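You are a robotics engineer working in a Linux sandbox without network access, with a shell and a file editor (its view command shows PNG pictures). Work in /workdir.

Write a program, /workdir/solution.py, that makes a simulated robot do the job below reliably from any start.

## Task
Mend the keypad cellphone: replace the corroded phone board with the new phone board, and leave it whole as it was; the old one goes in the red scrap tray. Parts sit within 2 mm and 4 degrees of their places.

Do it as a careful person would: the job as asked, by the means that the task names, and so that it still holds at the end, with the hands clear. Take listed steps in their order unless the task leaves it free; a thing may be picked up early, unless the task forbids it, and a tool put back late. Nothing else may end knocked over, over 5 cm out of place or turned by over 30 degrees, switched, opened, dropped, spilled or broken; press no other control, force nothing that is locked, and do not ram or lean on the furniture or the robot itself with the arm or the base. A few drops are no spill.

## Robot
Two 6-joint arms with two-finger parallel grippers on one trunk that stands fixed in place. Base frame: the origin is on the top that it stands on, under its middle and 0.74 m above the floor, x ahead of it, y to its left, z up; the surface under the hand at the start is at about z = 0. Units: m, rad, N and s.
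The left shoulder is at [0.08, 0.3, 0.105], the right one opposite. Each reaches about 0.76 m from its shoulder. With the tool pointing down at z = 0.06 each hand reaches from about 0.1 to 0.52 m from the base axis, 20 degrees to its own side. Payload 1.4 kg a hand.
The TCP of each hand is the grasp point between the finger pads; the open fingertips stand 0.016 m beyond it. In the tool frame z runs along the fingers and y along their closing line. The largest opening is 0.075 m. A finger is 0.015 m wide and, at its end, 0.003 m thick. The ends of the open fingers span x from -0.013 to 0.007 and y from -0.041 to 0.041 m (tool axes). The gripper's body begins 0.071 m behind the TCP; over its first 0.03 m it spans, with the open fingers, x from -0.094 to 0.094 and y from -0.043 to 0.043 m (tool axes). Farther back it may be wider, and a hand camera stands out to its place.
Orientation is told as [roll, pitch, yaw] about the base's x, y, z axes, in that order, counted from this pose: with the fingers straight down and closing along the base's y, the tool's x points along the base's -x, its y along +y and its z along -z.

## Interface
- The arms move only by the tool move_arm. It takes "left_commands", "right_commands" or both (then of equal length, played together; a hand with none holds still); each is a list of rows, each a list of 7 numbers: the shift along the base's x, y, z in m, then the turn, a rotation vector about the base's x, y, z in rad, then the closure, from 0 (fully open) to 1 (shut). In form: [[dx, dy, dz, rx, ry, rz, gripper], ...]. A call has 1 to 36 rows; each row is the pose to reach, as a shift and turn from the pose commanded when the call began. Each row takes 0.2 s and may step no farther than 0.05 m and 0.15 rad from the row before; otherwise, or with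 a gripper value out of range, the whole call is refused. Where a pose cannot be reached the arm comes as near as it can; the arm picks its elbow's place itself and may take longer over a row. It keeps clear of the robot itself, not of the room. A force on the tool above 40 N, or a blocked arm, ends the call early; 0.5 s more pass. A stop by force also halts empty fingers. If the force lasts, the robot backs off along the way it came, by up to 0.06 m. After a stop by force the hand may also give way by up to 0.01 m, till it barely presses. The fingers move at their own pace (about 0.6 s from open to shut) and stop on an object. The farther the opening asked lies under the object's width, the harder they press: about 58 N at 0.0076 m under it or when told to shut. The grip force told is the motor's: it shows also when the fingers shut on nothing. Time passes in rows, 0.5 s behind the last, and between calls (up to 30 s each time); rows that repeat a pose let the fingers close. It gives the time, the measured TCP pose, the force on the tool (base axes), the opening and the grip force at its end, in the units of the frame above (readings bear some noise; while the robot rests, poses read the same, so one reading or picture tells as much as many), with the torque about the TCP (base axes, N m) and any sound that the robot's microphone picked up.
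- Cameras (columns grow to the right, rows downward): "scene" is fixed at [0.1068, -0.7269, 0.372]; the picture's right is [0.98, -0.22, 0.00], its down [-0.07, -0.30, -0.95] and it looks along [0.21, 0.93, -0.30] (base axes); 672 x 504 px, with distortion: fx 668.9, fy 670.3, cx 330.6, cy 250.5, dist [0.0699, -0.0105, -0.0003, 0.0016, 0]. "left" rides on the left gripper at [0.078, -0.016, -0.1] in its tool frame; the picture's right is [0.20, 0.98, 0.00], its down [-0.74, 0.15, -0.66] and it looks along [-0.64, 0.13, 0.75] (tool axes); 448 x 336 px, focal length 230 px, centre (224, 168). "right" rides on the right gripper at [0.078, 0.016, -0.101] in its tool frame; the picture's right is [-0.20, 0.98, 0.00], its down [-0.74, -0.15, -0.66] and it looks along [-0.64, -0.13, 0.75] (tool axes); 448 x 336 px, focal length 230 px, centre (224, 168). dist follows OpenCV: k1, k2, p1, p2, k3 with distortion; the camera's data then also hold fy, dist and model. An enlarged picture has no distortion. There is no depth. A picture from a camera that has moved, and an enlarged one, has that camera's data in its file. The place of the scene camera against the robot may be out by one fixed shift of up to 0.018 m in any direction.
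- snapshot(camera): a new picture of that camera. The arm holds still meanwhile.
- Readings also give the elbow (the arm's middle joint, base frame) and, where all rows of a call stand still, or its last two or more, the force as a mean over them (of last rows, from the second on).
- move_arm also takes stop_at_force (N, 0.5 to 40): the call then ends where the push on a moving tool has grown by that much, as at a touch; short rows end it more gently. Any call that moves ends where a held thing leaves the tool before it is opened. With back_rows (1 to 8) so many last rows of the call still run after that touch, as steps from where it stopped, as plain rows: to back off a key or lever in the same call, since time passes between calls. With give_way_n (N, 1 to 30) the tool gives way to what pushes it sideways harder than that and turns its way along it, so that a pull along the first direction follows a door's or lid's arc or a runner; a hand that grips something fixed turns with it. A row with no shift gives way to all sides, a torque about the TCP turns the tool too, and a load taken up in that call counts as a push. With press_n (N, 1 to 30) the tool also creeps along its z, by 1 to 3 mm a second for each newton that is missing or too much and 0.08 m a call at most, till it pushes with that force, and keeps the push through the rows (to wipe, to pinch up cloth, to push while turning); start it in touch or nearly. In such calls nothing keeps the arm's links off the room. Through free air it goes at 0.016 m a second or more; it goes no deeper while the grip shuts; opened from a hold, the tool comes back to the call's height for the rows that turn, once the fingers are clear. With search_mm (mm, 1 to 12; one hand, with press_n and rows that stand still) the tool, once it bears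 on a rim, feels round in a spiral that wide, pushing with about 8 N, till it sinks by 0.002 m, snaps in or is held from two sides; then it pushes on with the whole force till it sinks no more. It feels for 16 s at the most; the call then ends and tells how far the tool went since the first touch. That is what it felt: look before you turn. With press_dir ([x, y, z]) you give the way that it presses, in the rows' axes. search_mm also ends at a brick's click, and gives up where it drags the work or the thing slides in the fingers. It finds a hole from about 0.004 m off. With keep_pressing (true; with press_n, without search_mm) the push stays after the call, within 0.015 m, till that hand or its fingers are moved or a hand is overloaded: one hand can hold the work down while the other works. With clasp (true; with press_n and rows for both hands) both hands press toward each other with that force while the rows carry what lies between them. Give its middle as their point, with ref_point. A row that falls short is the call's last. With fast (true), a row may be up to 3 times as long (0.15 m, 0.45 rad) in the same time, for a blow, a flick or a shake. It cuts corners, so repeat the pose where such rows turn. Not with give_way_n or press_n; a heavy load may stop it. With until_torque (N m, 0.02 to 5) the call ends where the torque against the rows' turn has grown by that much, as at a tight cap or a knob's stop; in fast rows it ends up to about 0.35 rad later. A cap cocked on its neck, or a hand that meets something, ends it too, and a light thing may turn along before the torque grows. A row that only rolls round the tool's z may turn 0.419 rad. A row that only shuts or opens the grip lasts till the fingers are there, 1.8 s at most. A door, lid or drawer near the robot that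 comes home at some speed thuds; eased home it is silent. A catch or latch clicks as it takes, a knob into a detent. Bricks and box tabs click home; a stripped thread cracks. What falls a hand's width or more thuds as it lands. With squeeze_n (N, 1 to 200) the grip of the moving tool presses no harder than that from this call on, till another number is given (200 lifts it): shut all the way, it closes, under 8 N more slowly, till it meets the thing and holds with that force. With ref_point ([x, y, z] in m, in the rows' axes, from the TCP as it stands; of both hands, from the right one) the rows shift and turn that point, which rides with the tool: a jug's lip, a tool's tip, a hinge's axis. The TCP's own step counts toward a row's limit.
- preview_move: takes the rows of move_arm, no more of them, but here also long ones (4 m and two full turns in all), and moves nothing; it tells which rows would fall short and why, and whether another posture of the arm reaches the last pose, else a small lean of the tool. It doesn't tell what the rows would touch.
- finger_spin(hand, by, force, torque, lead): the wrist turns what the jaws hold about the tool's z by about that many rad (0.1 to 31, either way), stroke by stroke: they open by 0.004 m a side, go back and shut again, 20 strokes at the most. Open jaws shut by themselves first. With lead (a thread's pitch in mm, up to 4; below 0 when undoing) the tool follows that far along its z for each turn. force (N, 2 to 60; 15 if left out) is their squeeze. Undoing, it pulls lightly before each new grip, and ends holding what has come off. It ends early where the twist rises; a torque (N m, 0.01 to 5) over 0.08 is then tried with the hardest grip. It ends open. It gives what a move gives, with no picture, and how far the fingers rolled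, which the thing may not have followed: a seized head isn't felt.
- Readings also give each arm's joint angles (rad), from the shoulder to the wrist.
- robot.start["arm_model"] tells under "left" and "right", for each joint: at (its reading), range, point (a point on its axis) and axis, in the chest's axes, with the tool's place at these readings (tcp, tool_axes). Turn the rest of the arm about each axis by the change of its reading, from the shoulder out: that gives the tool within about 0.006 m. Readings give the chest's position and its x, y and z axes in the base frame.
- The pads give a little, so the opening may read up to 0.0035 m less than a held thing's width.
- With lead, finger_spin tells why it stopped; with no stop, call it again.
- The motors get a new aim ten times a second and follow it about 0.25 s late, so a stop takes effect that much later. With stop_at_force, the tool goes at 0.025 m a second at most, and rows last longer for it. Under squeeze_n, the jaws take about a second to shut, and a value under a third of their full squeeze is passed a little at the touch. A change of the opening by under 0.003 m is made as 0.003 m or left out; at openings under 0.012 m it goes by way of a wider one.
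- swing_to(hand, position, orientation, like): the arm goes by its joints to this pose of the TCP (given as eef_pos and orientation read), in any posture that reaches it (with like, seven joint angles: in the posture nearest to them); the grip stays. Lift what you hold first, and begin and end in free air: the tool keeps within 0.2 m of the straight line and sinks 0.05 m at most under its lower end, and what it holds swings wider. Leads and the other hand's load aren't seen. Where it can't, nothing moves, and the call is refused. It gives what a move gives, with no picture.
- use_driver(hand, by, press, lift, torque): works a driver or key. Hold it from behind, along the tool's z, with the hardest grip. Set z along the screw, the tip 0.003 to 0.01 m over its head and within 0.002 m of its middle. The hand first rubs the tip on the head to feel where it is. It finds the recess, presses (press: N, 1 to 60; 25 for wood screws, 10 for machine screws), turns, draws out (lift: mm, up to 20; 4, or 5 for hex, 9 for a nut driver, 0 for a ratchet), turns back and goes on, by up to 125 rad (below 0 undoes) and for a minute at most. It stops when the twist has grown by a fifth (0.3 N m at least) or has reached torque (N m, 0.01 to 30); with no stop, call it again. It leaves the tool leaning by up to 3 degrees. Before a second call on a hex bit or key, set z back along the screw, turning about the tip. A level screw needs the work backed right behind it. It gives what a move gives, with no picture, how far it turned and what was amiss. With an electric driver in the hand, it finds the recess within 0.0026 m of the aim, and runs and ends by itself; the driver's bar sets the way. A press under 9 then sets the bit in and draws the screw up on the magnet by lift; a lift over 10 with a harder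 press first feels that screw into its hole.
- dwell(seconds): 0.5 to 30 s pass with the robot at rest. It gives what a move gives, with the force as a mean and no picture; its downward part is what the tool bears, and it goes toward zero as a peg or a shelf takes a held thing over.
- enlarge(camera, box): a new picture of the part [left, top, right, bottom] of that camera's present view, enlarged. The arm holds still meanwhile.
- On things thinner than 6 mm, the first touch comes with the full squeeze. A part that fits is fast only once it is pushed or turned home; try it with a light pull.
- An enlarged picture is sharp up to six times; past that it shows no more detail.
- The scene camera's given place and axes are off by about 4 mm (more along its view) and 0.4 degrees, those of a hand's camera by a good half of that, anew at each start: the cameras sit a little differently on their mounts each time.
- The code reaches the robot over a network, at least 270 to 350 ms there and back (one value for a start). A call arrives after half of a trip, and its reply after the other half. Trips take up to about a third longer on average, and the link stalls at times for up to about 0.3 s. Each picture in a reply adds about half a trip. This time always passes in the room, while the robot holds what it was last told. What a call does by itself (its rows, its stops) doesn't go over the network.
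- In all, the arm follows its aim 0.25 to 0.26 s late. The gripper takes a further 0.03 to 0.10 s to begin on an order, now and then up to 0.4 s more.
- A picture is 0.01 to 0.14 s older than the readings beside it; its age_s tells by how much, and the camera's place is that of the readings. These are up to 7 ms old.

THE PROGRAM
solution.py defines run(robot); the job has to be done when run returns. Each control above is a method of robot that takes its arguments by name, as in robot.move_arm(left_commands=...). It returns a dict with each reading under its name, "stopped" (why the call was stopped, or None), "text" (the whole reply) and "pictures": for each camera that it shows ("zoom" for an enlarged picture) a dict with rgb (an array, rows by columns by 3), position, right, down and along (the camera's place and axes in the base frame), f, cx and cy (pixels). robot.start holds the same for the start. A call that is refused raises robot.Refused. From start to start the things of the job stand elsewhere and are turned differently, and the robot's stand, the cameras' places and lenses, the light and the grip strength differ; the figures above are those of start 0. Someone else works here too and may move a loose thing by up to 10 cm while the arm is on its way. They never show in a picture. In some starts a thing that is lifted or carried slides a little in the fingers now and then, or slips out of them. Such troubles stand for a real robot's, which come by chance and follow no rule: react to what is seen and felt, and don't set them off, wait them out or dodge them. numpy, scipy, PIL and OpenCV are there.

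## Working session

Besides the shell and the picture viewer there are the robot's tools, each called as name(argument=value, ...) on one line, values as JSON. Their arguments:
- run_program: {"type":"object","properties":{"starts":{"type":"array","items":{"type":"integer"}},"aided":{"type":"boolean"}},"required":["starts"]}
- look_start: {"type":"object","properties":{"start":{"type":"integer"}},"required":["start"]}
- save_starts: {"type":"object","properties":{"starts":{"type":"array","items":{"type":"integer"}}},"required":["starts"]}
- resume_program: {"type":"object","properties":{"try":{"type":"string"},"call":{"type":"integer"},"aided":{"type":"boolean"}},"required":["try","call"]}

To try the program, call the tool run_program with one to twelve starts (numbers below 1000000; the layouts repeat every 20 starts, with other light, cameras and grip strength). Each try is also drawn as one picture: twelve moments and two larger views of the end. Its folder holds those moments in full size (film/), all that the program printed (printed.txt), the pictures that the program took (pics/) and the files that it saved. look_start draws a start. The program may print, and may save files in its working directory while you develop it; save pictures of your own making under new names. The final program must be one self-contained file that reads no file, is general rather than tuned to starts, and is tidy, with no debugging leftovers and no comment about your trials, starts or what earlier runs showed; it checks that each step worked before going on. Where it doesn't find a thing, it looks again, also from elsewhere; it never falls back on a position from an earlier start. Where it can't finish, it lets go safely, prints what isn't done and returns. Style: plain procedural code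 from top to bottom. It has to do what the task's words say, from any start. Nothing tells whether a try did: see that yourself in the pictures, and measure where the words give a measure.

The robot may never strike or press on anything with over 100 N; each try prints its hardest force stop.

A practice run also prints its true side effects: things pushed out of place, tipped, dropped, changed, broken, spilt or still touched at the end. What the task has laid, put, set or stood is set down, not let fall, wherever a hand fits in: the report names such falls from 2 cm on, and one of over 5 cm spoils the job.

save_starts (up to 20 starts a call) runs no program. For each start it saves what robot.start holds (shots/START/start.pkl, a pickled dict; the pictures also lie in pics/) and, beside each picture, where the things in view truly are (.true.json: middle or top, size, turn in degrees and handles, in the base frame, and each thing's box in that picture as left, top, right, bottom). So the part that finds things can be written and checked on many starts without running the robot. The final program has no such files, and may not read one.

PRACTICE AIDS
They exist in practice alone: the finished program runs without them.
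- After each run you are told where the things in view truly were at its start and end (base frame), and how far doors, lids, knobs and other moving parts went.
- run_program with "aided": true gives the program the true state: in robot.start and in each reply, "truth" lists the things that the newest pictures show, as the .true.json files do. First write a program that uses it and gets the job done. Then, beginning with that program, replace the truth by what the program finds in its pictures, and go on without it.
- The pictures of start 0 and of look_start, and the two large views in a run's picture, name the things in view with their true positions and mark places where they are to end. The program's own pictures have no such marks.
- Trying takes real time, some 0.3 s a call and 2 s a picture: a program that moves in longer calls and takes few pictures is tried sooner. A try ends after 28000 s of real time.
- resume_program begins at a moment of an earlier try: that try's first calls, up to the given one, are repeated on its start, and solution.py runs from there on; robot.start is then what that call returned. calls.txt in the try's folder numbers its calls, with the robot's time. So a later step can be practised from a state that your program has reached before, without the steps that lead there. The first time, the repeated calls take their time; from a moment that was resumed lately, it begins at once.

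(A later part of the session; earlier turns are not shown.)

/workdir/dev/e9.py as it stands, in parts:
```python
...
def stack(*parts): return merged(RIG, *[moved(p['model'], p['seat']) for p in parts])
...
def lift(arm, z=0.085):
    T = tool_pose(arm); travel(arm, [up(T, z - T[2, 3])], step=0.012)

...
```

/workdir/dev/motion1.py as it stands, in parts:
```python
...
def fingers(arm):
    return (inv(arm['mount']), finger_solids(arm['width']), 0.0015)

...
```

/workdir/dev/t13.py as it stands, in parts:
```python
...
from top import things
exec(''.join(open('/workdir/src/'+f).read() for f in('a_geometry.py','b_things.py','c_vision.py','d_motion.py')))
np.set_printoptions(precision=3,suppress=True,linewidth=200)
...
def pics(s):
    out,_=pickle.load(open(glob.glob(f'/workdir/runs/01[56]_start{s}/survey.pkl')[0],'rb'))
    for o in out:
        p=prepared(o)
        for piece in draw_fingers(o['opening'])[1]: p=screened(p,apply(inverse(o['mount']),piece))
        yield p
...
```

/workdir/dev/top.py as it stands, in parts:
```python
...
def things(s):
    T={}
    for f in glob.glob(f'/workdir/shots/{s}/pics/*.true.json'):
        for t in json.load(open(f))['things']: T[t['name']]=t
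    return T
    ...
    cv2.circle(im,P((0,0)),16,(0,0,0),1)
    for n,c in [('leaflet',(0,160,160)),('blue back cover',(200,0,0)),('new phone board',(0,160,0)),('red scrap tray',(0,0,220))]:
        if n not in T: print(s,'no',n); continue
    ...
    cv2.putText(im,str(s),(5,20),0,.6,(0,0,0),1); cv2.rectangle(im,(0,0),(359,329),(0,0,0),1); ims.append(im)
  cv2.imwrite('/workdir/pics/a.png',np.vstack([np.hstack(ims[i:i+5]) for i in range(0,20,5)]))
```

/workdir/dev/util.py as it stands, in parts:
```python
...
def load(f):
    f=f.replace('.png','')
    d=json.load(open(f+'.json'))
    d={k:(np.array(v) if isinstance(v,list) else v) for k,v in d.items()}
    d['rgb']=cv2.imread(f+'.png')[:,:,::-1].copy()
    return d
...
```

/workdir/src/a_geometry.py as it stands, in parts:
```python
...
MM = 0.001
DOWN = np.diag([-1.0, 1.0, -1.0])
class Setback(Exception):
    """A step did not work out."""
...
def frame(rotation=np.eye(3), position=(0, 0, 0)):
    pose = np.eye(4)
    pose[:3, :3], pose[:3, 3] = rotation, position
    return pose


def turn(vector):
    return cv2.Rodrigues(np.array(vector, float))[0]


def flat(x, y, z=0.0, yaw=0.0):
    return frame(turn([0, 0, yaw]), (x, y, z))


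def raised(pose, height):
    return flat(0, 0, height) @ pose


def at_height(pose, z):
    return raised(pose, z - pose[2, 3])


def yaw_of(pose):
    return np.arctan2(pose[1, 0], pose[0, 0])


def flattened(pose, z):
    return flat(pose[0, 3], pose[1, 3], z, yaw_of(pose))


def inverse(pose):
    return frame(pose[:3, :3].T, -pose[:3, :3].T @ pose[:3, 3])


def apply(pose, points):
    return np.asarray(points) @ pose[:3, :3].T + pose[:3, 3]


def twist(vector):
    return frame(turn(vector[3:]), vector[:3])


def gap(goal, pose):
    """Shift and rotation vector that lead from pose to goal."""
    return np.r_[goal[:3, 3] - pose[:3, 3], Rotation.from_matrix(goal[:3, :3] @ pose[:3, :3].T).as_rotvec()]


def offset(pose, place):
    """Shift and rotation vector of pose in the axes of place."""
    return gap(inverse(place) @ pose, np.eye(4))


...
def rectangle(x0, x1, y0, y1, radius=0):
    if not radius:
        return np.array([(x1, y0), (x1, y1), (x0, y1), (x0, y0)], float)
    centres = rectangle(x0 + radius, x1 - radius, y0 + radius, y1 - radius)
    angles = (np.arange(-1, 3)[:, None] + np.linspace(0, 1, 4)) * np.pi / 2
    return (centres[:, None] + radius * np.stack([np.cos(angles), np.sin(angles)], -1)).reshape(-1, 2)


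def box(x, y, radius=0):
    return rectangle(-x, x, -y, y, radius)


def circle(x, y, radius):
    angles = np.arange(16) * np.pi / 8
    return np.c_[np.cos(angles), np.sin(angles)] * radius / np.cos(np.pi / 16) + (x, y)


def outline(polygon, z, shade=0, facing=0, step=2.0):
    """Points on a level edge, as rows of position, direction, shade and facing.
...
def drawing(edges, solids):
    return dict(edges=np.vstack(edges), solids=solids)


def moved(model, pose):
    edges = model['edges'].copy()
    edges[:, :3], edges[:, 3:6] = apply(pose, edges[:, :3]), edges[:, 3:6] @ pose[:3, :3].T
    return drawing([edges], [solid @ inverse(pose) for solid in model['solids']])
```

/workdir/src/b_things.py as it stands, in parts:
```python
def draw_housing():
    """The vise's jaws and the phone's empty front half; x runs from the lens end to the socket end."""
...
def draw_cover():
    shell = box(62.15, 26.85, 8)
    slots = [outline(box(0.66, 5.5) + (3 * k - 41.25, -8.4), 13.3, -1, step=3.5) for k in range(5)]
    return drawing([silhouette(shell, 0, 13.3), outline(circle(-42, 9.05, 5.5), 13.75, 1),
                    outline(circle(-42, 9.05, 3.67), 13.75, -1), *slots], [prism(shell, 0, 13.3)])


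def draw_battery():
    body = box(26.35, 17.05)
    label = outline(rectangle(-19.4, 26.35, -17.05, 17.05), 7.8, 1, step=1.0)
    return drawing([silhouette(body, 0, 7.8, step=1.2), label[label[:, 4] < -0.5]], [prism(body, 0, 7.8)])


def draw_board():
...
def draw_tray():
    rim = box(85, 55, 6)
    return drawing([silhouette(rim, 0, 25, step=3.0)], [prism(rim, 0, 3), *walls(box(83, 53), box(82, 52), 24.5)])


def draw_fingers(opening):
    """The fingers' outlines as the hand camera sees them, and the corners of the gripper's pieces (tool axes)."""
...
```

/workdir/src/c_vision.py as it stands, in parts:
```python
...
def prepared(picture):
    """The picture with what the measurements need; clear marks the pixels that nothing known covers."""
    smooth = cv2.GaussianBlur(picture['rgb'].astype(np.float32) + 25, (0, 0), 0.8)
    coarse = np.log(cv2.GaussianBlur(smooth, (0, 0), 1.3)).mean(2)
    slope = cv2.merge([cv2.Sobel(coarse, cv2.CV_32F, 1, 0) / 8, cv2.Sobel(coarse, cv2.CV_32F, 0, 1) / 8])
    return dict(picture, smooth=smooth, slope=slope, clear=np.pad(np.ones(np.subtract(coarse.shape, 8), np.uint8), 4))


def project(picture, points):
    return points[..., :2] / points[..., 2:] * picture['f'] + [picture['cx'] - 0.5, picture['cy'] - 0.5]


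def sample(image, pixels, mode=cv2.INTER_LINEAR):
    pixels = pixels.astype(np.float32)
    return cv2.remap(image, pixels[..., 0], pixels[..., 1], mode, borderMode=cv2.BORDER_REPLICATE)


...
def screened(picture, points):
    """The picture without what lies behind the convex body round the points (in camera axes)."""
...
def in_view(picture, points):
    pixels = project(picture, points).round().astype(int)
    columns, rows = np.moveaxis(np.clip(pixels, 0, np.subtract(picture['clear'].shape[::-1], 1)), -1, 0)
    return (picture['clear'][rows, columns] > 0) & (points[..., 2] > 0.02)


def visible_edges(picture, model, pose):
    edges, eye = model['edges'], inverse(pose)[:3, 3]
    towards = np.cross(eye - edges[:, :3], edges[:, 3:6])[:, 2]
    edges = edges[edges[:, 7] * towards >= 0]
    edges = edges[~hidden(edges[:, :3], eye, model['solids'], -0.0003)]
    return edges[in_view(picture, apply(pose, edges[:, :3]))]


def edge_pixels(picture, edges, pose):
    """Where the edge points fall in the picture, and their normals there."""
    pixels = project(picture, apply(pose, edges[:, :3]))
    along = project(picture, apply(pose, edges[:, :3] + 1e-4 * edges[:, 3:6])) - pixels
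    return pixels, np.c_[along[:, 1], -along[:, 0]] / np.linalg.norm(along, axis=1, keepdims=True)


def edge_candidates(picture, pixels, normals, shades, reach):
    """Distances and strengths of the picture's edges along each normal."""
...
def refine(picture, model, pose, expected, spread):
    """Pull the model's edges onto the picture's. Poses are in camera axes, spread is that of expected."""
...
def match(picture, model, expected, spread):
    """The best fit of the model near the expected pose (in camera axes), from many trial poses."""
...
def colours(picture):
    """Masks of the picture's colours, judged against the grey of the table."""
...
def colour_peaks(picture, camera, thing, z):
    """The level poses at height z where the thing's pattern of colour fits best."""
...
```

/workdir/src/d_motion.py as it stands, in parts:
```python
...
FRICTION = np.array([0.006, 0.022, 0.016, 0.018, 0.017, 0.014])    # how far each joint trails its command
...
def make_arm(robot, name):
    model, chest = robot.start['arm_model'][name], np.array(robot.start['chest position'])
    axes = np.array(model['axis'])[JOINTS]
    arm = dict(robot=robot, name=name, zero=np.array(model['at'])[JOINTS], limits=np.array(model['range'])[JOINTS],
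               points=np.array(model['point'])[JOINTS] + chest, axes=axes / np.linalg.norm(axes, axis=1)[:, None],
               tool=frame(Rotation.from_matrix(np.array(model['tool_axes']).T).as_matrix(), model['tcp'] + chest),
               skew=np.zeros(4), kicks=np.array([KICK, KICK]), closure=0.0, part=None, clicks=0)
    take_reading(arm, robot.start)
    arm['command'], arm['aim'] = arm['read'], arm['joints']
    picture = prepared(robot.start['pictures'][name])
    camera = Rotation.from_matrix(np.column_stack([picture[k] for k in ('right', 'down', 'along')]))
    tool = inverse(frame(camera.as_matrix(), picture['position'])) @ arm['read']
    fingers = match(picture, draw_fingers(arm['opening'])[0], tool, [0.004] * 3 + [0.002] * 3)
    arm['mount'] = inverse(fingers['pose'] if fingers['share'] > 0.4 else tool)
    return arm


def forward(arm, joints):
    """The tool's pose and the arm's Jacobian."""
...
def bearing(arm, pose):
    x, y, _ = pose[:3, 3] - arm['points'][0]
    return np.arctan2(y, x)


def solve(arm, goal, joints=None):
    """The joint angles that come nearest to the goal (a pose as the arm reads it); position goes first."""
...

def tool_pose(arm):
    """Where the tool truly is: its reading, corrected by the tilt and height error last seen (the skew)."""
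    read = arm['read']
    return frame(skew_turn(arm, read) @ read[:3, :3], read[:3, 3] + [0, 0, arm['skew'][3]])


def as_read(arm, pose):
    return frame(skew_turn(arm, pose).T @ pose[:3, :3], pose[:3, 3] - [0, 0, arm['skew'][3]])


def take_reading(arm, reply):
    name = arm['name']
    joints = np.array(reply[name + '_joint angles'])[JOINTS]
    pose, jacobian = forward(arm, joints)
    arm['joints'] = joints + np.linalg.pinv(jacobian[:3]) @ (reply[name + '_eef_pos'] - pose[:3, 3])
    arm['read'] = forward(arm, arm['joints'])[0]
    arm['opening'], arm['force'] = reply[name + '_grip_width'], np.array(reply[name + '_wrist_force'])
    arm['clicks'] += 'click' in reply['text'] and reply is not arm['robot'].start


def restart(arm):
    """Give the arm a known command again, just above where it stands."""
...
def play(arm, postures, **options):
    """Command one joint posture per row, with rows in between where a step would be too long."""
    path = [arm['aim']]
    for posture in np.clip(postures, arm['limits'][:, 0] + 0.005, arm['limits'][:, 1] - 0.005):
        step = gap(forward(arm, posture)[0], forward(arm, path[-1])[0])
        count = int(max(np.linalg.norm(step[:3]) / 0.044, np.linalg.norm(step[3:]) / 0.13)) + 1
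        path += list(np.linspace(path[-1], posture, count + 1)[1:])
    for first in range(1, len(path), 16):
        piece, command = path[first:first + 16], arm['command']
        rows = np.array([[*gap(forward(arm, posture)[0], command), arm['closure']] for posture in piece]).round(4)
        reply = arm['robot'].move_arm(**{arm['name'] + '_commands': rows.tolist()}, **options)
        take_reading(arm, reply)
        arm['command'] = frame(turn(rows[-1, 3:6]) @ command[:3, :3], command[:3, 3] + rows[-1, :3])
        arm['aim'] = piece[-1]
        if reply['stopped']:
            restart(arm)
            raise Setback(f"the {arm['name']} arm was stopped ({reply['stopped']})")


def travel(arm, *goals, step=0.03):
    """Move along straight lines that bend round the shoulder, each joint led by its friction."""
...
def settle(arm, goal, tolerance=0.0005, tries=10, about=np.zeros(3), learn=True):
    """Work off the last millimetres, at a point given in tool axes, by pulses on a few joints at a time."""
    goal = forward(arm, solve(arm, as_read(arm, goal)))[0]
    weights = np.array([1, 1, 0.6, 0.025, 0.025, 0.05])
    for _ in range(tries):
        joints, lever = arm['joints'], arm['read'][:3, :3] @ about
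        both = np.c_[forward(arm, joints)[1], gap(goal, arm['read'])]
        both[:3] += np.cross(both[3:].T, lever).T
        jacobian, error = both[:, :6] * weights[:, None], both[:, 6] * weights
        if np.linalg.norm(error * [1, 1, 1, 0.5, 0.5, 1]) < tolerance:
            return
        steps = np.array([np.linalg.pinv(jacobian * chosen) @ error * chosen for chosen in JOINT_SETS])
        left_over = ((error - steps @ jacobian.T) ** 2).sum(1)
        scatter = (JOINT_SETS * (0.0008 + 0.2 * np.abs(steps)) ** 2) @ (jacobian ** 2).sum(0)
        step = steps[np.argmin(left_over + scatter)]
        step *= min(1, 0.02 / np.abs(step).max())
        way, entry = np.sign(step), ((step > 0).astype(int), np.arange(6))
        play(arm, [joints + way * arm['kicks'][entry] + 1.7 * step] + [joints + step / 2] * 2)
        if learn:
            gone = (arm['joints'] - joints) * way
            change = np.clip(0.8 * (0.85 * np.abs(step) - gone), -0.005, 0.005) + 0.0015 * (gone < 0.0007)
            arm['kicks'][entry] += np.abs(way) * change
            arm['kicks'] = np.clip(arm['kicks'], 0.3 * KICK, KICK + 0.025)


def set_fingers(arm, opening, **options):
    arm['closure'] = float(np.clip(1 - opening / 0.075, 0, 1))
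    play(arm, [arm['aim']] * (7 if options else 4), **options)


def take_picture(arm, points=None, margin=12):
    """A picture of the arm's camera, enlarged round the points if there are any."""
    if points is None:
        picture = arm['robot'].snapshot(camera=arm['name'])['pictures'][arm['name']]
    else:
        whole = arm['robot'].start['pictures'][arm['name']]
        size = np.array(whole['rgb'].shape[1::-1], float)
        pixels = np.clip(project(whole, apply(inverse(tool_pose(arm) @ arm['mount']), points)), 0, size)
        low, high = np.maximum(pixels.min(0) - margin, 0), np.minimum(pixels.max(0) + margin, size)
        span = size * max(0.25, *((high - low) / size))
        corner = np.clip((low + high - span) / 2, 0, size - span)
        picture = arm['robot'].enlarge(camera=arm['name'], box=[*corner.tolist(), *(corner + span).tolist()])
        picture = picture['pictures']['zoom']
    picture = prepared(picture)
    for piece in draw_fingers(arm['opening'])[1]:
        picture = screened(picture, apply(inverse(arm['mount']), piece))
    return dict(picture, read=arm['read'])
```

```bash
cd /workdir/src; cat >> b_things.py <<'E'
def make_part(name, model, colour, pattern, size, seat, hold, width, squeeze, rim, **extra):
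    """seat is the part's place in the phone and rim the height of the edge that it has to clear there.

    hold is where the tool grips it, as x and z; the second grip is the same one turned half round.
    """
    grip = flat(hold[0] * MM, 0, hold[1] * MM)
    return dict(name=name, model=model, colour=colour, pattern=pattern, size=size, top=size[2] * MM / 2,
                seat=flat(seat[0] * MM, 0, seat[1] * MM), width=width * MM, squeeze=squeeze, rim=rim * MM,
                holds=[grip @ frame(DOWN), grip @ flat(0, 0, 0, np.pi) @ frame(DOWN)], pose=None, **extra)


def make_things():
    """A pattern paints where the thing shows its colour (1) and where it does not (-1); size is in halves across."""
    board = dict(model=draw_board(), colour='dark', size=(57, 22, 13), seat=(0, 18), hold=(-34, 23), width=38,
                 squeeze=30, rim=4.5, pattern=[(box(65, 30), -1), (box(57, 22), 1), (rectangle(-11, 39, -15, 15), -1)])
    return dict(
        phone=dict(name='phone', colour='blue', size=(112, 33, 35), top=0.025, pose=None,
                   pattern=[(box(84, 35), -1), (box(76, 15), 1), (box(62, 27), 1)]),
        tray=dict(name='scrap tray', model=draw_tray(), colour='red', size=(85, 55, 25), top=0.015, pose=None,
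                  pattern=[(box(97, 67), -1), (box(85, 55), 1)]),
        old=make_part('corroded board', **board, seated=True, corroded=True),
        new=make_part('new board', **board, seated=False, corroded=False),
        battery=make_part('battery', draw_battery(), 'red', [(box(34, 25), -1), (rectangle(-26, -19, -17, 17), 1)],
                          size=(26, 17, 8), seat=(14, 24.1), hold=(-8, 19.5), width=34, squeeze=20, rim=2.4, seated=True),
        cover=make_part('cover', draw_cover(), 'blue', [(box(70, 35), -1), (box(62, 27), 1)],
                        size=(62, 27, 14), seat=(0, 21), hold=(-15, 19.5), width=54, squeeze=60, rim=2.0, seated=True))


E
python - <<'E'
s=open('d_motion.py').read()
s=s.replace('''def tool_pose(arm):
    """Where the tool truly is: its reading, corrected by the tilt and height error last seen (the skew)."""
    read = arm['read']
''','''def tool_pose(arm, read=None):
    """Where the tool truly is: its reading, corrected by the tilt and height error last seen (the skew)."""
    read = arm['read'] if read is None else read
''')
s=s.replace('''    goal = forward(arm, solve(arm, as_read(arm, goal)))[0]
    weights''','''    goal = as_read(arm, goal)
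    rotation = forward(arm, solve(arm, goal))[0][:3, :3]
    goal = frame(rotation, apply(goal, about) - rotation @ about)
    weights''')
s=s.replace('''def take_reading(arm, reply):''','''def reachable(arm, goal, spare=0.01):
    """Whether the tool can stand at the goal, clear of the trunk, with room to spare above it and in its roll."""
    goal = as_read(arm, raised(goal, spare))
    if np.hypot(*goal[:2, 3]) < 0.17 or not 0.09 < np.hypot(*(goal[:3, 3] - arm['points'][0])[:2]) < 0.55:
        return False
    joints = solve(arm, goal)
    miss = gap(goal, forward(arm, joints)[0])
    return (np.linalg.norm(miss[:3]) < 0.001 and np.linalg.norm(miss[3:]) < 0.1 - spare
            and abs(joints[5]) < arm['limits'][5, 1] - 0.04 - 3 * spare)


def take_reading(arm, reply):''')
s=s.replace("""    return dict(picture, read=arm['read'])
""","""    return dict(picture, arm=arm, read=arm['read'])


def camera_of(picture):
    return tool_pose(picture['arm'], picture['read']) @ picture['arm']['mount']
""")
s=s.replace("""        if reply['stopped']:
            restart(arm)
            raise Setback(f"the {arm['name']} arm was stopped ({reply['stopped']})")
""","""        if reply['stopped']:
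            restart(arm)
            raise Setback(f"the {arm['name']} arm was stopped ({reply['stopped']})")
        if arm['part'] and arm['opening'] < arm['part']['width'] - 0.01:
            raise Setback(f"the {arm['part']['name']} slipped out of the fingers")
""")
s=s.replace('''def set_fingers(arm, opening, **options):
    arm['closure'] = float(np.clip(1 - opening / 0.075, 0, 1))
    play(arm, [arm['aim']] * (7 if options else 4), **options)
''','''def lift(arm, z):
    """Rise straight up till the tool is at least that high."""
    if tool_pose(arm)[2, 3] < z - 0.005:
        travel(arm, at_height(tool_pose(arm), z), step=0.012)


def closure_for(opening):
    return float(np.clip(1 - opening / 0.075, 0, 1))
''')
open('d_motion.py','w').write(s)
E
cat > e_finding.py <<'E'
# ---------------------------------------------------------------- finding things

CLEAR = 0.09                                              # height of the empty tool between places
ROUGH = [0.008, 0.008, 0.012, 0.06, 0.06, 0.08]           # spreads of shift and turn round an expected pose
FINE = [0.003, 0.003, 0.003, 0.02, 0.02, 0.02]
LEVEL = [0.002, 0.002, 0.0015, 0.006, 0.006, 0.006]


def side_pose(arm, angle, roll, radius=0.28, z=0.145):
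    """A high pose on a circle round the shoulder; the angles (degrees) count outwards on the arm's own side."""
    side = np.sign(arm['points'][0, 1])
    angle, roll = side * np.radians([angle, roll])
    x, y, _ = arm['points'][0] + radius * turn([0, 0, angle])[:, 0]
    return flat(x, y, z, angle + roll) @ frame(DOWN)


def call_up(job, arm):
    """Make the arm ready to move off, with the other one out of its way."""
    for other in job['arms']:
        rest = side_pose(other, 65, -30, 0.25, 0.13)
        if other is not arm and np.linalg.norm(gap(rest, tool_pose(other))[:3]) > 0.03:
            lift(other, CLEAR)
            travel(other, rest, step=0.04)
    if arm and not arm['part']:
        lift(arm, CLEAR)


def model_of(job, thing):
    if thing is not job['phone']:
        return thing['model']
    models = [job['housing']] + [moved(part['model'], part['seat']) for part in job['parts'] if part['seated']]
    return drawing([model['edges'] for model in models], [solid for model in models for solid in model['solids']])


def pose_of(job, thing):
    return job['phone']['pose'] @ thing['seat'] if thing.get('seated') else thing['pose']


def corners(thing, pose):
    x, y, z = thing['size']
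    return apply(pose, np.array(list(itertools.product((-x, x), (-y, y), (0, z)))) * MM)


def over(thing, pose):
    """Whether the pose lies within the thing's outline."""
    return thing['pose'] is not None and (np.abs(offset(pose, thing['pose'])[:2]) < np.array(thing['size'][:2]) * MM).all()


def ground_under(job, thing, pose):
    """The height at which a thing would rest at this place."""
    if 'seat' not in thing:
        return 0.0
    return thing['seat'][2, 3] if over(job['phone'], pose) else 0.004 if over(job['tray'], pose) else 0.0


def measure(picture, model, pose, spread):
    return match(picture, model, inverse(camera_of(picture)) @ pose, spread)


def is_corroded(picture, seen):
    """Whether the battery bay of the board at this pose (in camera axes) is stained."""
    points = apply(seen, np.array(list(itertools.product(range(-4, 34, 2), range(-11, 12, 2), [6.2]))) * MM)
    stained = sample(colours(picture)['tinted'].astype(np.float32), project(picture, points)[None])[0]
    return stained[in_view(picture, points)].sum() > 0.15 * in_view(picture, points).sum()


def convincing(picture, thing, fit):
    pose = camera_of(picture) @ fit['pose']
    return (fit['share'] > 0.68 and fit['score'] > 40 and pose[2, 2] > 0.85 and -0.03 < pose[2, 3] < 0.05
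            and ('corroded' not in thing or thing['corroded'] == is_corroded(picture, fit['pose'])))


def spot(job, picture, thing):
    """The best fit of the thing anywhere in the picture, or None."""
    camera, model, fits = camera_of(picture), model_of(job, thing), []
    for peak in colour_peaks(picture, camera, thing, 0.0):
        z = ground_under(job, thing, peak)
        peak[:3, 3] += (camera[:3, 3] - peak[:3, 3]) * z / camera[2, 3]
        fits += [measure(picture, model, peak @ flat(0, 0, 0, yaw), ROUGH) for yaw in (0, np.pi)]
    return max((fit for fit in fits if convincing(picture, thing, fit)), key=lambda fit: fit['score'], default=None)


def scan(job, arm, view, things):
    """Take a picture from the view and note for each thing the best sight of it so far."""
    call_up(job, arm)
    arm['closure'] = 0.0
    travel(arm, view, step=0.04)
    picture = take_picture(arm)
    job['views'].append(picture)
    for thing in things:
        fit = spot(job, picture, thing)
        if fit and (thing['pose'] is None or fit['score'] > thing['score']):
            thing.update(pose=camera_of(picture) @ fit['pose'], score=fit['score'])


def find(job, thing):
    """Look for a thing whose place is not known, first round where it was last."""
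    views = [(arm, side_pose(arm, angle, roll, radius)) for arm in job['arms'] for angle in range(-60, 76, 22)
             for roll, radius in ((-90, 0.28), (90, 0.28), (0, 0.3))]
    near = thing.get('last', flat(0.3, 0))[:2, 3]
    views.sort(key=lambda view: np.linalg.norm(apply(view[1], [-0.01, 0, 0])[:2] - near))
    for arm, view in views:
        if thing['pose'] is not None:
            return
        scan(job, arm, view, [thing])
    if thing['pose'] is None:
        raise Setback(f"the {thing['name']} is nowhere to be seen")


def lost(thing, why):
    thing['last'], thing['pose'] = thing['pose'], None
    return Setback(f"the {thing['name']} {why}")


def level(picture, seen, z):
    """Learn the arm's skew from a thing that lies flat at height z."""
    arm, read = picture['arm'], picture['read']
    axis = np.cross((read @ arm['mount'] @ seen)[:3, 2], [0, 0, 1])
    arm['skew'] = np.r_[turn([0, 0, -bearing(arm, read)]) @ axis, 0]
    arm['skew'][3] = z - (camera_of(picture) @ seen)[2, 3]
    arm['levelled'] = True


def look(job, arm, thing, spread):
    """Measure a thing with the empty hand's camera; a part that sits in the phone is measured with the phone."""
    phone = job['phone']
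    thing = phone if thing.get('seated') else thing
    model = model_of(job, thing)
    whole_view = spread is ROUGH and thing is not phone
    picture = take_picture(arm, None if whole_view else apply(thing['pose'], model['edges'][:, :3]), 2500 * spread[0] + 4)
    fit = measure(picture, model, thing['pose'], spread)
    if whole_view:
        fit = max(fit, spot(job, picture, thing) or fit, key=lambda fit: fit['score'])
    if not convincing(picture, thing, fit):
        raise Setback('the phone is not seen well') if thing is phone else lost(thing, 'is not where it was')
    pose = camera_of(picture) @ fit['pose']
    z = ground_under(job, thing, pose)
    lies_flat = pose[2, 2] > np.cos(0.07) and abs(pose[2, 3] - z) < 0.012 or not arm['levelled']
    if thing is phone or lies_flat and not over(phone, pose):
        level(picture, fit['pose'], z)
    thing['pose'] = camera_of(picture) @ fit['pose']
    if thing is phone and arm is job['hand']:
        phone['skew'] = arm['skew'].copy()
    return picture


def look_in_hand(arm, points=np.zeros((0, 3))):
    """Measure how the held part sits in the fingers. Returns the picture, with the part masked out."""
    part = arm['part']
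    picture = take_picture(arm, np.vstack([corners(part, tool_pose(arm) @ arm['grip']), points]))
    expected = inverse(arm['mount']) @ arm['grip']
    fit = refine(picture, part['model'], expected, expected, [0.002, 0.001, 0.0007, 0.01, 0.015, 0.015])
    slid = match(picture, part['model'], expected, [0.008, 0.001, 0.005, 0.015, 0.12, 0.02])
    if slid['score'] > fit['score'] + 0.1 * slid['count']:
        fit = slid
    if fit['share'] > 0.55:
        arm['grip'] = arm['mount'] @ fit['pose']
    return screened(picture, corners(part, fit['pose']))


def look_past(job, arm, spread):
    """Measure the held part and the phone under it in one picture."""
    phone, model = job['phone'], model_of(job, job['phone'])
    picture = look_in_hand(arm, apply(phone['pose'], model['edges'][:, :3]))
    fit = measure(picture, model, flattened(phone['pose'], phone['pose'][2, 3]), spread)
    if fit['share'] < 0.55:
        raise Setback('the phone is not seen well')
    phone['pose'] = camera_of(picture) @ fit['pose']


E
cat > f_handling.py <<'E'
# ---------------------------------------------------------------- handling the parts

CARRY = 0.047                                             # height of a carried part's underside


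def free_room(job):
    """For each 5 mm cell of the table ahead, by x and y, the distance to whatever is not bare table."""
    x, y = np.meshgrid(np.arange(0, 0.65, 0.005), np.arange(-0.7, 0.7, 0.005), indexing='ij')
    ground, free = np.stack([x, y, 0 * x], -1), np.zeros(x.shape, np.uint8)
    for picture in job['views']:
        camera = camera_of(picture)
        points = apply(inverse(camera), ground)
        bare = sample(colours(picture)['bare'].astype(np.float32), project(picture, points)) > 0.5
        free |= bare & in_view(picture, points) & (np.linalg.norm(points, axis=2) < 1.7 * camera[2, 3])
    free = cv2.morphologyEx(free, cv2.MORPH_CLOSE, np.ones((2, 2)))
    for thing in [job['phone'], job['tray'], *job['parts']]:
        if thing['pose'] is not None:
            cells = (corners(thing, thing['pose'])[:, 1::-1] + [0.7, 0]) / 0.005
            cv2.fillConvexPoly(free, cv2.convexHull(cells.round().astype(np.int32)), 0)
    return cv2.distanceTransform(np.pad(free, 1), cv2.DIST_L2, 5)[1:-1, 1:-1] * 0.005


def free_spot(job, arm, takers):
    """A roomy place near the phone where the held part can be laid and taken up again with one of the takers."""
    length, width, _ = np.array(arm['part']['size']) * MM
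    x, y, yaw = np.meshgrid(np.arange(0.12, 0.5, 0.02), np.arange(-0.5, 0.55, 0.02), np.radians(np.arange(-180, 180, 30)))
    x, y, yaw = x.reshape(-1, 1), y.reshape(-1, 1), yaw.reshape(-1, 1)
    along = np.linspace(width - length, length - width, 5)
    cells = np.stack([y + 0.7 + along * np.sin(yaw), x + along * np.cos(yaw)], -1) / 0.005
    room = sample(free_room(job), cells).min(1, keepdims=True) - width
    phone = job['phone']['pose']
    cost = np.hypot(x - phone[0, 3], y - phone[1, 3]) - 4 * np.minimum(room, 0.055) - 0.02 * np.cos(yaw - yaw_of(phone))
    for k in np.argsort(cost[:, 0]):
        place = flat(x[k, 0], y[k, 0], 0, yaw[k, 0])
        if room[k, 0] > 0.025 and any(reachable(taker, place @ hold, 0.05) for taker, hold in takers):
            if reachable(arm, place @ inverse(arm['grip']), 0.05):
                return place
    raise Setback(f"there is no free place for the {arm['part']['name']}")


def tray_spot(job, arm, hold):
    """A place on the tray's floor where the arm can lay the board that it has in this hold, or None."""
    for x, y, yaw in itertools.product((0, -0.012, 0.012), (0, -0.008, 0.008), (0, np.pi)):
        place = flattened(job['tray']['pose'], 0.004) @ flat(x, y, 0, yaw)
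        if reachable(arm, place @ hold, 0.03):
            return place
    return None


def hover(job, arm, thing, hold, x=-0.02):
    """Bring the empty hand to where its camera has the whole thing in view."""
    call_up(job, arm)
    pose = pose_of(job, thing)
    if arm is job['hand'] and over(job['phone'], pose):
        arm['skew'] = job['phone'].get('skew', arm['skew']).copy()
    travel(arm, flattened(pose, 0) @ at_height(hold, CLEAR) @ flat(-x, 0))


def pick(job, arm, part, hold):
    """Grip the part and raise it to carrying height."""
    call_up(job, arm)
    arm['closure'] = closure_for(part['width'] + 0.014)
    before = pose_of(job, part)
    hover(job, arm, part, hold)
    look(job, arm, part, ROUGH)
    change = offset(pose_of(job, part), before)
    if np.linalg.norm(change[:2]) > 0.04 or abs(change[5]) > 0.4:
        raise Setback(f"the {part['name']} lies elsewhere")
    for height, step, tolerance in ((0.02, 0.012, 0.0012), (0.0, 0.005, 0.0007)):
        travel(arm, pose_of(job, part) @ raised(hold, height + 0.001), step=step)
        settle(arm, pose_of(job, part) @ raised(hold, height), tolerance, 6)
        look(job, arm, part, FINE)
    settle(arm, pose_of(job, part) @ hold, 0.0007, 6)
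    arm['closure'] = 1.0
    play(arm, [arm['aim']] * 7, squeeze_n=part['squeeze'])
    if abs(arm['opening'] - part['width'] + 0.001) > 0.003:
        raise Setback(f"the {part['name']} is not gripped well")
    x, _, z, _, pitch, _ = offset(pose_of(job, part), tool_pose(arm) @ inverse(hold))
    arm.update(part=part, hold=hold, grip=inverse(hold) @ twist(np.array([x, 0, z, 0, pitch, 0])))
    part.update(seated=False, pose=None)
    start, joints = tool_pose(arm), arm['joints']
    for height in np.arange(0.006, 0.11, 0.007):
        posture = solve(arm, as_read(arm, raised(start, height)))
        play(arm, [posture + FRICTION * np.clip((posture - joints) / 0.003, -1, 1)])
        if tool_pose(arm)[2, 3] > start[2, 3] + 0.016:
            break
    else:
        raise Setback(f"the {part['name']} does not come loose")
    lift(arm, CARRY + hold[2, 3])


def let_go(job, arm):
    """Open the fingers, note where the part should now lie, and rise."""
    part, arm['part'] = arm['part'], None
    pose = tool_pose(arm) @ arm['grip']
    part['pose'] = flattened(pose, ground_under(job, part, pose))
    arm['closure'] = closure_for(part['width'] + 0.012)
    play(arm, [arm['joints']] * 5)
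    lift(arm, CLEAR)


def lay(job, arm, place):
    """Carry the held part to a place, set it down and check that it lies there."""
    part = arm['part']
    lift(arm, CARRY + arm['hold'][2, 3])
    travel(arm, at_height(place, CARRY) @ inverse(arm['grip']))
    look_in_hand(arm)
    travel(arm, raised(place, 0.012) @ inverse(arm['grip']), step=0.008)
    settle(arm, raised(place, 0.012) @ inverse(arm['grip']), 0.0015, 3)
    travel(arm, raised(place, -0.007) @ inverse(arm['grip']), step=0.004)
    let_go(job, arm)
    hover(job, arm, part, arm['hold'])
    look(job, arm, part, ROUGH)


def take(job, part, takers):
    """Get the part into one of the takers (arm and hold), laying it down and gripping it anew where need be."""
    for _ in range(3):
        arm = next((arm for arm in job['arms'] if arm['part'] is part), None)
        if arm is None:
            if not part['seated']:
                find(job, part)
            others = [(arm, hold) for arm in job['arms'] for hold in part['holds']]
            able = [(arm, hold) for arm, hold in takers + others if reachable(arm, pose_of(job, part) @ hold)]
            if not able:
                raise lost(part, 'lies out of reach')
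            arm, hold = able[0]
            pick(job, arm, part, hold)
        if sits_well(arm) and any(arm is taker and arm['hold'] is hold for taker, hold in takers):
            return arm
        lay(job, arm, free_spot(job, arm, takers))
    raise Setback(f"the {part['name']} cannot be gripped the right way")


def sits_well(arm):
    x, _, z, _, pitch, _ = offset(arm['hold'] @ arm['grip'], np.eye(4))
    return abs(x) < 0.012 and -0.005 < z < 0.0025 and abs(pitch) < 0.09


def lay_aside(job, part):
    """Take a part off the phone and lay it on the table, ready to be taken up again."""
    takers = [(job['hand'], part['holds'][0])]
    if part['seated'] or part['pose'] is None or over(job['phone'], part['pose']) or part['pose'][2, 3] > 0.008:
        arm = take(job, part, takers)
        lay(job, arm, free_spot(job, arm, takers))
    if over(job['phone'], part['pose']) or part['pose'][2, 3] > 0.008:
        raise Setback(f"the {part['name']} does not lie on the table")


def scrap(job, part):
    """Take a part off the phone and set it into the tray, by way of the table if only the other arm gets there."""
    tray = job['tray']
    if tray['pose'] is None:
        put_down(job)
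        find(job, tray)
    arms = sorted(job['arms'], key=lambda arm: arm is not job['hand'])
    takers = [(arm, hold) for arm in arms for hold in part['holds'] if tray_spot(job, arm, hold) is not None]
    if not takers:
        raise lost(tray, 'stands out of reach')
    arm = take(job, part, takers)
    place = tray_spot(job, arm, arm['hold'])
    if place is not None:
        travel(arm, at_height(place, CARRY) @ inverse(arm['grip']))
        picture = look_in_hand(arm, corners(tray, tray['pose']) + [[[0.1, 0.1, 0]], [[-0.1, -0.1, 0]]][0])
        fit = measure(picture, tray['model'], flattened(tray['pose'], 0), [0.015, 0.015, 0.004, 0.02, 0.02, 0.08])
        fit = max(fit, spot(job, picture, tray) or fit, key=lambda fit: fit['score'])
        if not convincing(picture, tray, fit):
            raise lost(tray, 'is not where it was')
        tray['pose'] = camera_of(picture) @ fit['pose']
        place = tray_spot(job, arm, arm['hold'])
    if place is None:
        raise Setback('the scrap tray stands elsewhere')
    lay(job, arm, place)
    inside = apply(inverse(flattened(tray['pose'], 0)), corners(part, part['pose']))
    if (np.abs(inside).max(0) > [0.088, 0.058, 0.028]).any():
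        raise Setback(f"the {part['name']} does not lie in the tray")


def seating_error(job, arm, part):
    """Look at a part that was let go in the phone; returns its offset from its seat."""
    phone = job['phone']
    part['seated'] = True
    try:
        hover(job, arm, part, part['holds'][0] @ flat(0, 0, 0), -0.015)
        travel(arm, at_height(tool_pose(arm), 0.068), step=0.012)
        picture = look(job, arm, phone, FINE)
    finally:
        part['seated'] = False
    seen = measure(picture, part['model'], phone['pose'] @ part['seat'], [0.003, 0.003, 0.002, 0.04, 0.04, 0.04])
    if not convincing(picture, part, seen):
        raise Setback(f"the {part['name']} is not seen in the phone")
    under = measure(screened(picture, corners(part, seen['pose'])), model_of(job, phone), phone['pose'], LEVEL)
    part['pose'] = camera_of(picture) @ seen['pose']
    return offset(seen['pose'], under['pose'] @ part['seat'])


def fit_in(job, part):
    """Line a part up over its seat by sight, lower it in and check that it sits there."""
    phone = job['phone']
    arm = take(job, part, [(job['hand'], part['holds'][0])])
    arm['skew'] = phone['skew'].copy()

    def goal(height):
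        return raised(phone['pose'] @ part['seat'], height) @ inverse(arm['grip'])

    lift(arm, CARRY + arm['hold'][2, 3])
    travel(arm, goal(CARRY - part['seat'][2, 3]))
    look_past(job, arm, [0.005, 0.005, 0.003, 0.008, 0.008, 0.02])
    travel(arm, goal(part['rim'] + 0.008), step=0.008)
    for height in (0.008, 0.003, 0.002, 0.002, 0.002, 0.002):
        if not sits_well(arm):
            raise Setback(f"the {part['name']} has slid in the fingers")
        settle(arm, goal(part['rim'] + height), 0.001 if height > 0.004 else 0.0004, about=arm['grip'][:3, 3])
        look_past(job, arm, LEVEL)
        x, y, _, _, _, yaw = offset(tool_pose(arm) @ arm['grip'], phone['pose'] @ part['seat'])
        if height < 0.0025 and max(abs(x), abs(y) + abs(yaw) * part['size'][0] * MM) < 0.0005:
            break
    rotation = tool_pose(arm)[:3, :3]
    for height in (part['rim'], part['rim'] - 0.0015):
        lower = frame(rotation, apply(goal(height), arm['grip'][:3, 3]) - rotation @ arm['grip'][:3, 3])
        settle(arm, lower, 0.0005, 4, arm['grip'][:3, 3], learn=False)
    travel(arm, raised(lower, -part['rim'] - 0.003), step=0.002)
    let_go(job, arm)
    x, y, z, roll, pitch, yaw = seating_error(job, arm, part)
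    length, width, _ = np.array(part['size']) * MM
    if max(abs(x), abs(y) + abs(yaw) * length) > 0.0016 or z + abs(roll) * width + abs(pitch) * length > 0.0022:
        raise Setback(f"the {part['name']} does not sit right")
    part.update(seated=True, pose=None)


def snap_shut(job, cover):
    """Press on the cover with the shut fingertips till it clicks home."""
    arm = job['hand']
    arm['closure'] = closure_for(0.054)
    hover(job, arm, cover, cover['holds'][0])
    look(job, arm, cover, FINE)
    for x in (0.005, -0.03, 0.04):
        touch = pose_of(job, cover) @ flat(x, 0, 0.03) @ frame(DOWN)
        arm['closure'] = 1.0
        travel(arm, raised(touch, 0.012), step=0.012)
        settle(arm, raised(touch, 0.008), 0.001, 4)
        for depth in np.arange(0.0, 0.1, 0.006):
            play(arm, [solve(arm, as_read(arm, raised(touch, -depth)))] * 2)
            if arm['clicks'] or arm['force'][2] > 33:
                break
        travel(arm, raised(touch, 0.015), step=0.012)
        if arm['clicks']:
            return
    raise Setback('the cover does not click home')


def put_down(job):
    """Leave whatever is in a hand on the table."""
    for arm in job['arms']:
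        if arm['part']:
            lay(job, arm, free_spot(job, arm, [(arm, arm['hold'])]))


def recover(job):
    """After a setback: note a dropped part, open empty fingers and get both hands up."""
    for arm in job['arms']:
        part = arm['part']
        if part and (arm['opening'] < part['width'] - 0.01 or arm['aim'] is None):
            let_go(job, arm)
        elif part:
            lift(arm, CARRY + arm['hold'][2, 3])
        else:
            if arm['closure'] == 1.0 and arm['opening'] > 0.01:
                arm['closure'] = closure_for(arm['opening'] + 0.012)
                play(arm, [arm['joints']] * 5)
            lift(arm, CLEAR)


# ---------------------------------------------------------------- the job

def survey(job, phone):
    """Find the phone, the new board and the tray, and choose the hand that works on the phone."""
    wanted = [phone, job['new'], job['tray']]
    for arm in job['arms']:
        for angle in (-58, -37, -16, 5, 26, 47):
            if angle < 10 or job['new']['pose'] is None or arm['points'][0, 1] * job['new']['pose'][1, 3] > 0:
                scan(job, arm, side_pose(arm, angle, -90), wanted)
    for thing in wanted:
        find(job, thing)
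    grip = flattened(phone['pose'], 0) @ job['old']['seat'] @ job['old']['holds'][0]
    able = [arm for arm in job['arms'] if reachable(arm, grip)]
    if not able:
        raise lost(phone, 'lies out of reach')
    job['hand'] = min(able, key=lambda arm: np.linalg.norm(grip[:3, 3] - arm['points'][0]))


def attempt(job, step, thing):
    """Run a step till it works; returns whether it did."""
    for count in range(8):
        try:
            if count:
                recover(job)
            step(job, thing)
            return True
        except (Setback, job['robot'].Refused) as why:
            print(f'Setback: {why}.')
    return False


def run(robot):
    job = make_things()
    job.update(robot=robot, arms=[make_arm(robot, name) for name in ('left', 'right')], views=[], hand=None,
               housing=draw_housing(), parts=[job[name] for name in ('old', 'new', 'battery', 'cover')])
    for arm in job['arms']:
        restart(arm)
    steps = [('find the things', survey, 'phone'),
             ('take the cover off', lay_aside, 'cover'),
             ('take the battery out', lay_aside, 'battery'),
             ('put the corroded board in the scrap tray', scrap, 'old'),
             ('put the new board in', fit_in, 'new'),
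             ('put the battery in', fit_in, 'battery'),
             ('put the cover on', fit_in, 'cover'),
             ('press the cover home', snap_shut, 'cover')]
    while steps and attempt(job, steps[0][1], job[steps[0][2]]):
        print('Done:', steps.pop(0)[0])
    attempt(job, lambda job, _: (recover(job), put_down(job), call_up(job, None)), None)
    if steps:
        print('Not done:', '; '.join(step[0] for step in steps))
E
sed -i "s/skew=np.zeros(4), kicks=np.array(\[KICK, KICK\]), closure=0.0, part=None, clicks=0)/skew=np.zeros(4), levelled=False, kicks=np.array([KICK, KICK]), closure=0.0, part=None, clicks=0)/" d_motion.py
cat > ../dev/tail.py <<'E'


# ================================================================ DEV TAIL
import pickle, sys, time, traceback
np.set_printoptions(precision=1, suppress=True, linewidth=220)
_LOG = []; _S = dict(calls=0, t=0, pic=0, last=None, quiet=0)
def _mm(v): return np.round(np.asarray(v) * 1000, 1)
def _p(*a): print(f"[{_S['calls']} {_S['t']:.0f}s]", *a, flush=True)
class _Robot:
    def __init__(s, r): s.r = r; s.start = r.start; s.Refused = r.Refused
    def __getattr__(s, n):
        def call(**kw):
            _S['calls'] += 1; r = getattr(s.r, n)(**kw); _S['t'] = r.get('t', _S['t'])
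            extra = [l for l in r['text'].split('\n') if l and not l.startswith(('t:', 'left_', 'right_', 'chest'))]
            if n == 'move_arm' and (extra or r['stopped']): _p('!!', r['stopped'], extra)
            if r.get('truth') and n in ('snapshot', 'enlarge'):
                t = r['truth']; t = t['things'] if isinstance(t, dict) else t
                for x in t:
                    if 'centre' in x:
                        key = (x['centre'], x['yaw'], x['tilt']); old = _S.get(x['name'])
                        if old != key: _LOG.append(('truth', _S['calls'], x))
                        _S[x['name']] = key
            return r
        return call
def _draw(p, m, T, im=None):
    k = 2
    if im is None:
        im = cv2.resize(p['rgb'][:, :, ::-1], None, fx=k, fy=k, interpolation=cv2.INTER_CUBIC); im = np.clip(255 * (im / 255.) ** (1 / 1.4), 0, 255).astype(np.uint8)
    e = visible_edges(p, m, T)
    if len(e) > 1:
        u, n = edge_pixels(p, e, T); pos, st = edge_candidates(p, u, n, e[:, 6], 2); good = ((np.abs(pos) < 1) & (st > .05)).any(1)
        for q, g in zip((u + .5) * k - .5, good): cv2.circle(im, tuple((q * 16).astype(int)), 14, (0, 255, 0) if g else (0, 0, 255), -1, cv2.LINE_AA, 4)
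    return im
def _wrap(name, after):
    f = globals()[name]
    def g(*a, **k):
        r = f(*a, **k); after(r, *a, **k); return r
    globals()[name] = g
def _picture(r, arm, *a, **k):
    r['n'] = _S['calls']; _S['im'] = None
    _LOG.append(('pic', r['n'], arm['name'], dict(f=r['f'], cx=r['cx'], cy=r['cy'], read=r['read'], mount=arm['mount'], opening=arm['opening'], skew=arm['skew'].copy(), grip=arm.get('grip'), part=arm['part'] and arm['part']['name'], png=cv2.imencode('.png', r['rgb'])[1])))
_wrap('take_picture', _picture)
def _match(r, p, m, T, spread):
    if 'n' not in p or _S['quiet']: return
    _LOG.append(('fit', p['n'], len(m['edges']), T, list(spread), r))
    _S['im'] = _draw(p, m, r['pose'], _S['im']); cv2.imwrite(f"fit_{p['n']:03d}.jpg", _S['im'])
    _p(f"    fit{len(m['edges'])} share {r['share']:.2f} n {r['count']} score {r['score']:.0f} d", _mm(offset(r['pose'], T)))
_wrap('match', _match)
_spot = spot
def spot(job, p, thing):
    _S['quiet'] = 1; r = _spot(job, p, thing); _S['quiet'] = 0
    if r: W = camera_of(p) @ r['pose']; _p(f"    spot {thing['name']} share {r['share']:.2f} score {r['score']:.0f} at", _mm(W[:3, 3]), round(np.degrees(yaw_of(W))), 'tilt', round(np.arccos(min(1, W[2, 2])), 3))
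    return r
_wrap('look', lambda r, job, arm, thing, s: _p('  look', arm['name'], thing['name'], _mm(pose_of(job, thing)[:3, 3]), round(np.degrees(yaw_of(pose_of(job, thing))), 1), 'skew', _mm(arm['skew'][[0, 1, 3]])))
_wrap('look_in_hand', lambda r, arm, *a: _p('  in hand', _mm(offset(arm['hold'] @ arm['grip'], np.eye(4))), 'w', arm['opening']))
_wrap('look_past', lambda r, job, arm, s: _p('  error', _mm(offset(tool_pose(arm) @ arm['grip'], job['phone']['pose'] @ arm['part']['seat'])), 'F', arm['force']))
_wrap('pick', lambda r, job, arm, part, hold: _p('PICKED', arm['name'], part['name'], 'flipped' if hold is not part['holds'][0] else '', _mm(offset(hold @ arm['grip'], np.eye(4))), arm['opening']))
_wrap('free_spot', lambda r, job, arm, t: _p('  free spot', _mm(r[:2, 3]), round(np.degrees(yaw_of(r)))))
_wrap('seating_error', lambda r, job, arm, part: _p('SEATING', part['name'], _mm(r)))
_let_go = let_go
def let_go(job, arm):
    P = tool_pose(arm) @ arm['grip']
    _p('  let go', arm['part']['name'], _mm(offset(P, job['phone']['pose'] @ arm['part']['seat'])) if over(job['phone'], P) else _mm(P[:3, 3]), 'F', arm['force']); _let_go(job, arm)
_play = play
def play(arm, postures, **k):
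    _play(arm, postures, **k)
    if np.linalg.norm(arm['force']) > 13: _p('    force', arm['force'], 'at', _mm(tool_pose(arm)[:3, 3]), 'lead', _mm(gap(arm['command'], arm['read'])))
_run = run
def run(robot):
    t = time.time()
    try: _run(_Robot(robot))
    finally: pickle.dump(_LOG, open('log.pkl', 'wb')); _p('cpu', round(time.process_time()), 'real', round(time.time() - t))
E
cat > ../dev/build.sh <<'E'
cd /workdir/src; cat a_geometry.py b_things.py c_vision.py d_motion.py e_finding.py f_handling.py > ../solution.py
if [ "$1" != final ]; then cat ../dev/tail.py >> ../solution.py; fi
python -m py_compile ../solution.py && wc -l ../solution.py
E
sh ../dev/build.sh; df -h /workdir | tail -1
cat > ../dev/t15.py <<'E'
import pickle,glob,sys,time
from top import things
exec(''.join(open(f).read() for f in sorted(glob.glob('/workdir/src/*.py'))))
class R: pass
ims=[]
for s in range(20):
    R.start=pickle.load(open(f'/workdir/shots/{s}/start.pkl','rb')); T=things(s)
    job=make_things(); job.update(robot=R,arms=[make_arm(R,n) for n in('left','right')],views=[],housing=draw_housing(),parts=[job[n] for n in('old','new','battery','cover')])
    L,Rt=job['arms']; job['hand']=L
    at=lambda n:flat(*T[n]['centre'][:2],0,np.radians(T[n]['yaw']))
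    job['phone']['pose']=at('blue back cover'); job['new']['pose']=at('new phone board'); job['tray']['pose']=at('red scrap tray')
    for o in pickle.load(open(glob.glob(f'/workdir/runs/01[56]_start{s}/survey.pkl')[0],'rb'))[0]:
        p=prepared(o); p['arm']=L if o['arm']=='left' else Rt
        for piece in draw_fingers(o['opening'])[1]: p=screened(p,apply(inverse(o['mount']),piece))
        job['views'].append(p)
    room=free_room(job); im=cv2.cvtColor(np.clip(room*3000+(room>0)*60,0,255).astype(np.uint8),cv2.COLOR_GRAY2BGR); t=time.time(); note=''
    def put(part,takers,hold,col):
        L.update(part=part,hold=hold,grip=inverse(hold)); part['pose']=None; part['pose']=P=free_spot(job,L,takers)
        cv2.polylines(im,[cv2.convexHull(((corners(part,P)[:,1::-1]+[.7,0])/.005).astype(np.int32))],True,col)
    put(job['cover'],[(L,job['cover']['holds'][0])],job['cover']['holds'][0],(255,0,0))
    put(job['battery'],[(L,job['battery']['holds'][0])],job['battery']['holds'][0],(0,200,255))
    old=job['old']; tk=[(a,h) for a in(L,Rt) for h in old['holds'] if tray_spot(job,a,h) is not None]
    if not any(a is L and h is old['holds'][0] for a,h in tk): put(old,tk,old['holds'][0],(0,0,255)); note+=' handover'+str(len(tk)); old['pose']=None
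    new=job['new']
    if not reachable(L,new['pose']@new['holds'][0]): note+=' regrip%d'%reachable(L,new['pose']@new['holds'][1]); put(new,[(L,new['holds'][0])],new['holds'][1],(0,255,0))
    print(s,note,[int(reachable(L,job['phone']['pose']@job[n]['seat']@job[n]['holds'][0])) for n in('old','battery','cover')],round(time.time()-t,1),end=' | ')
    im=cv2.resize(im[::-1,::-1][:,20:-40],None,fx=2,fy=2,interpolation=cv2.INTER_NEAREST); cv2.putText(im,str(s),(5,20),0,.6,(0,255,255),1); ims.append(im)
cv2.imwrite('/workdir/pics/a.png',np.vstack([np.hstack(ims[i:i+4]) for i in range(0,20,4)]))
E
cd ../dev; python t15.py
```

```text
1170 ../solution.py
/dev/vda        252G  1.8G   80G   3% /
0  [1, 1, 1] 0.2 | 1  [1, 1, 1] 0.3 | 2  handover2 [1, 1, 1] 0.4 | 3  [1, 1, 1] 0.3 | 4  handover2 [1, 1, 1] 0.5 | 5  handover2 [1, 1, 1] 0.5 | 6  handover2 [1, 1, 1] 0.4 | 7  [1, 1, 1] 0.4 | 8  handover2 [1, 1, 1] 0.5 | 9  [1, 1, 1] 0.3 | 10  handover2 regrip1 [1, 1, 1] 1.8 | 11  handover2 [1, 1, 1] 0.4 | 12  regrip1 [1, 1, 1] 0.6 | 13  [1, 1, 1] 0.3 | 14  handover3 [1, 1, 1] 0.5 | 15  handover2 [1, 1, 1] 0.8 | 16  [1, 1, 1] 0.3 | 17  handover2 [1, 1, 1] 0.6 | 18  handover2 [1, 1, 1] 0.5 | 19  regrip1 [1, 1, 1] 0.5 | 
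```

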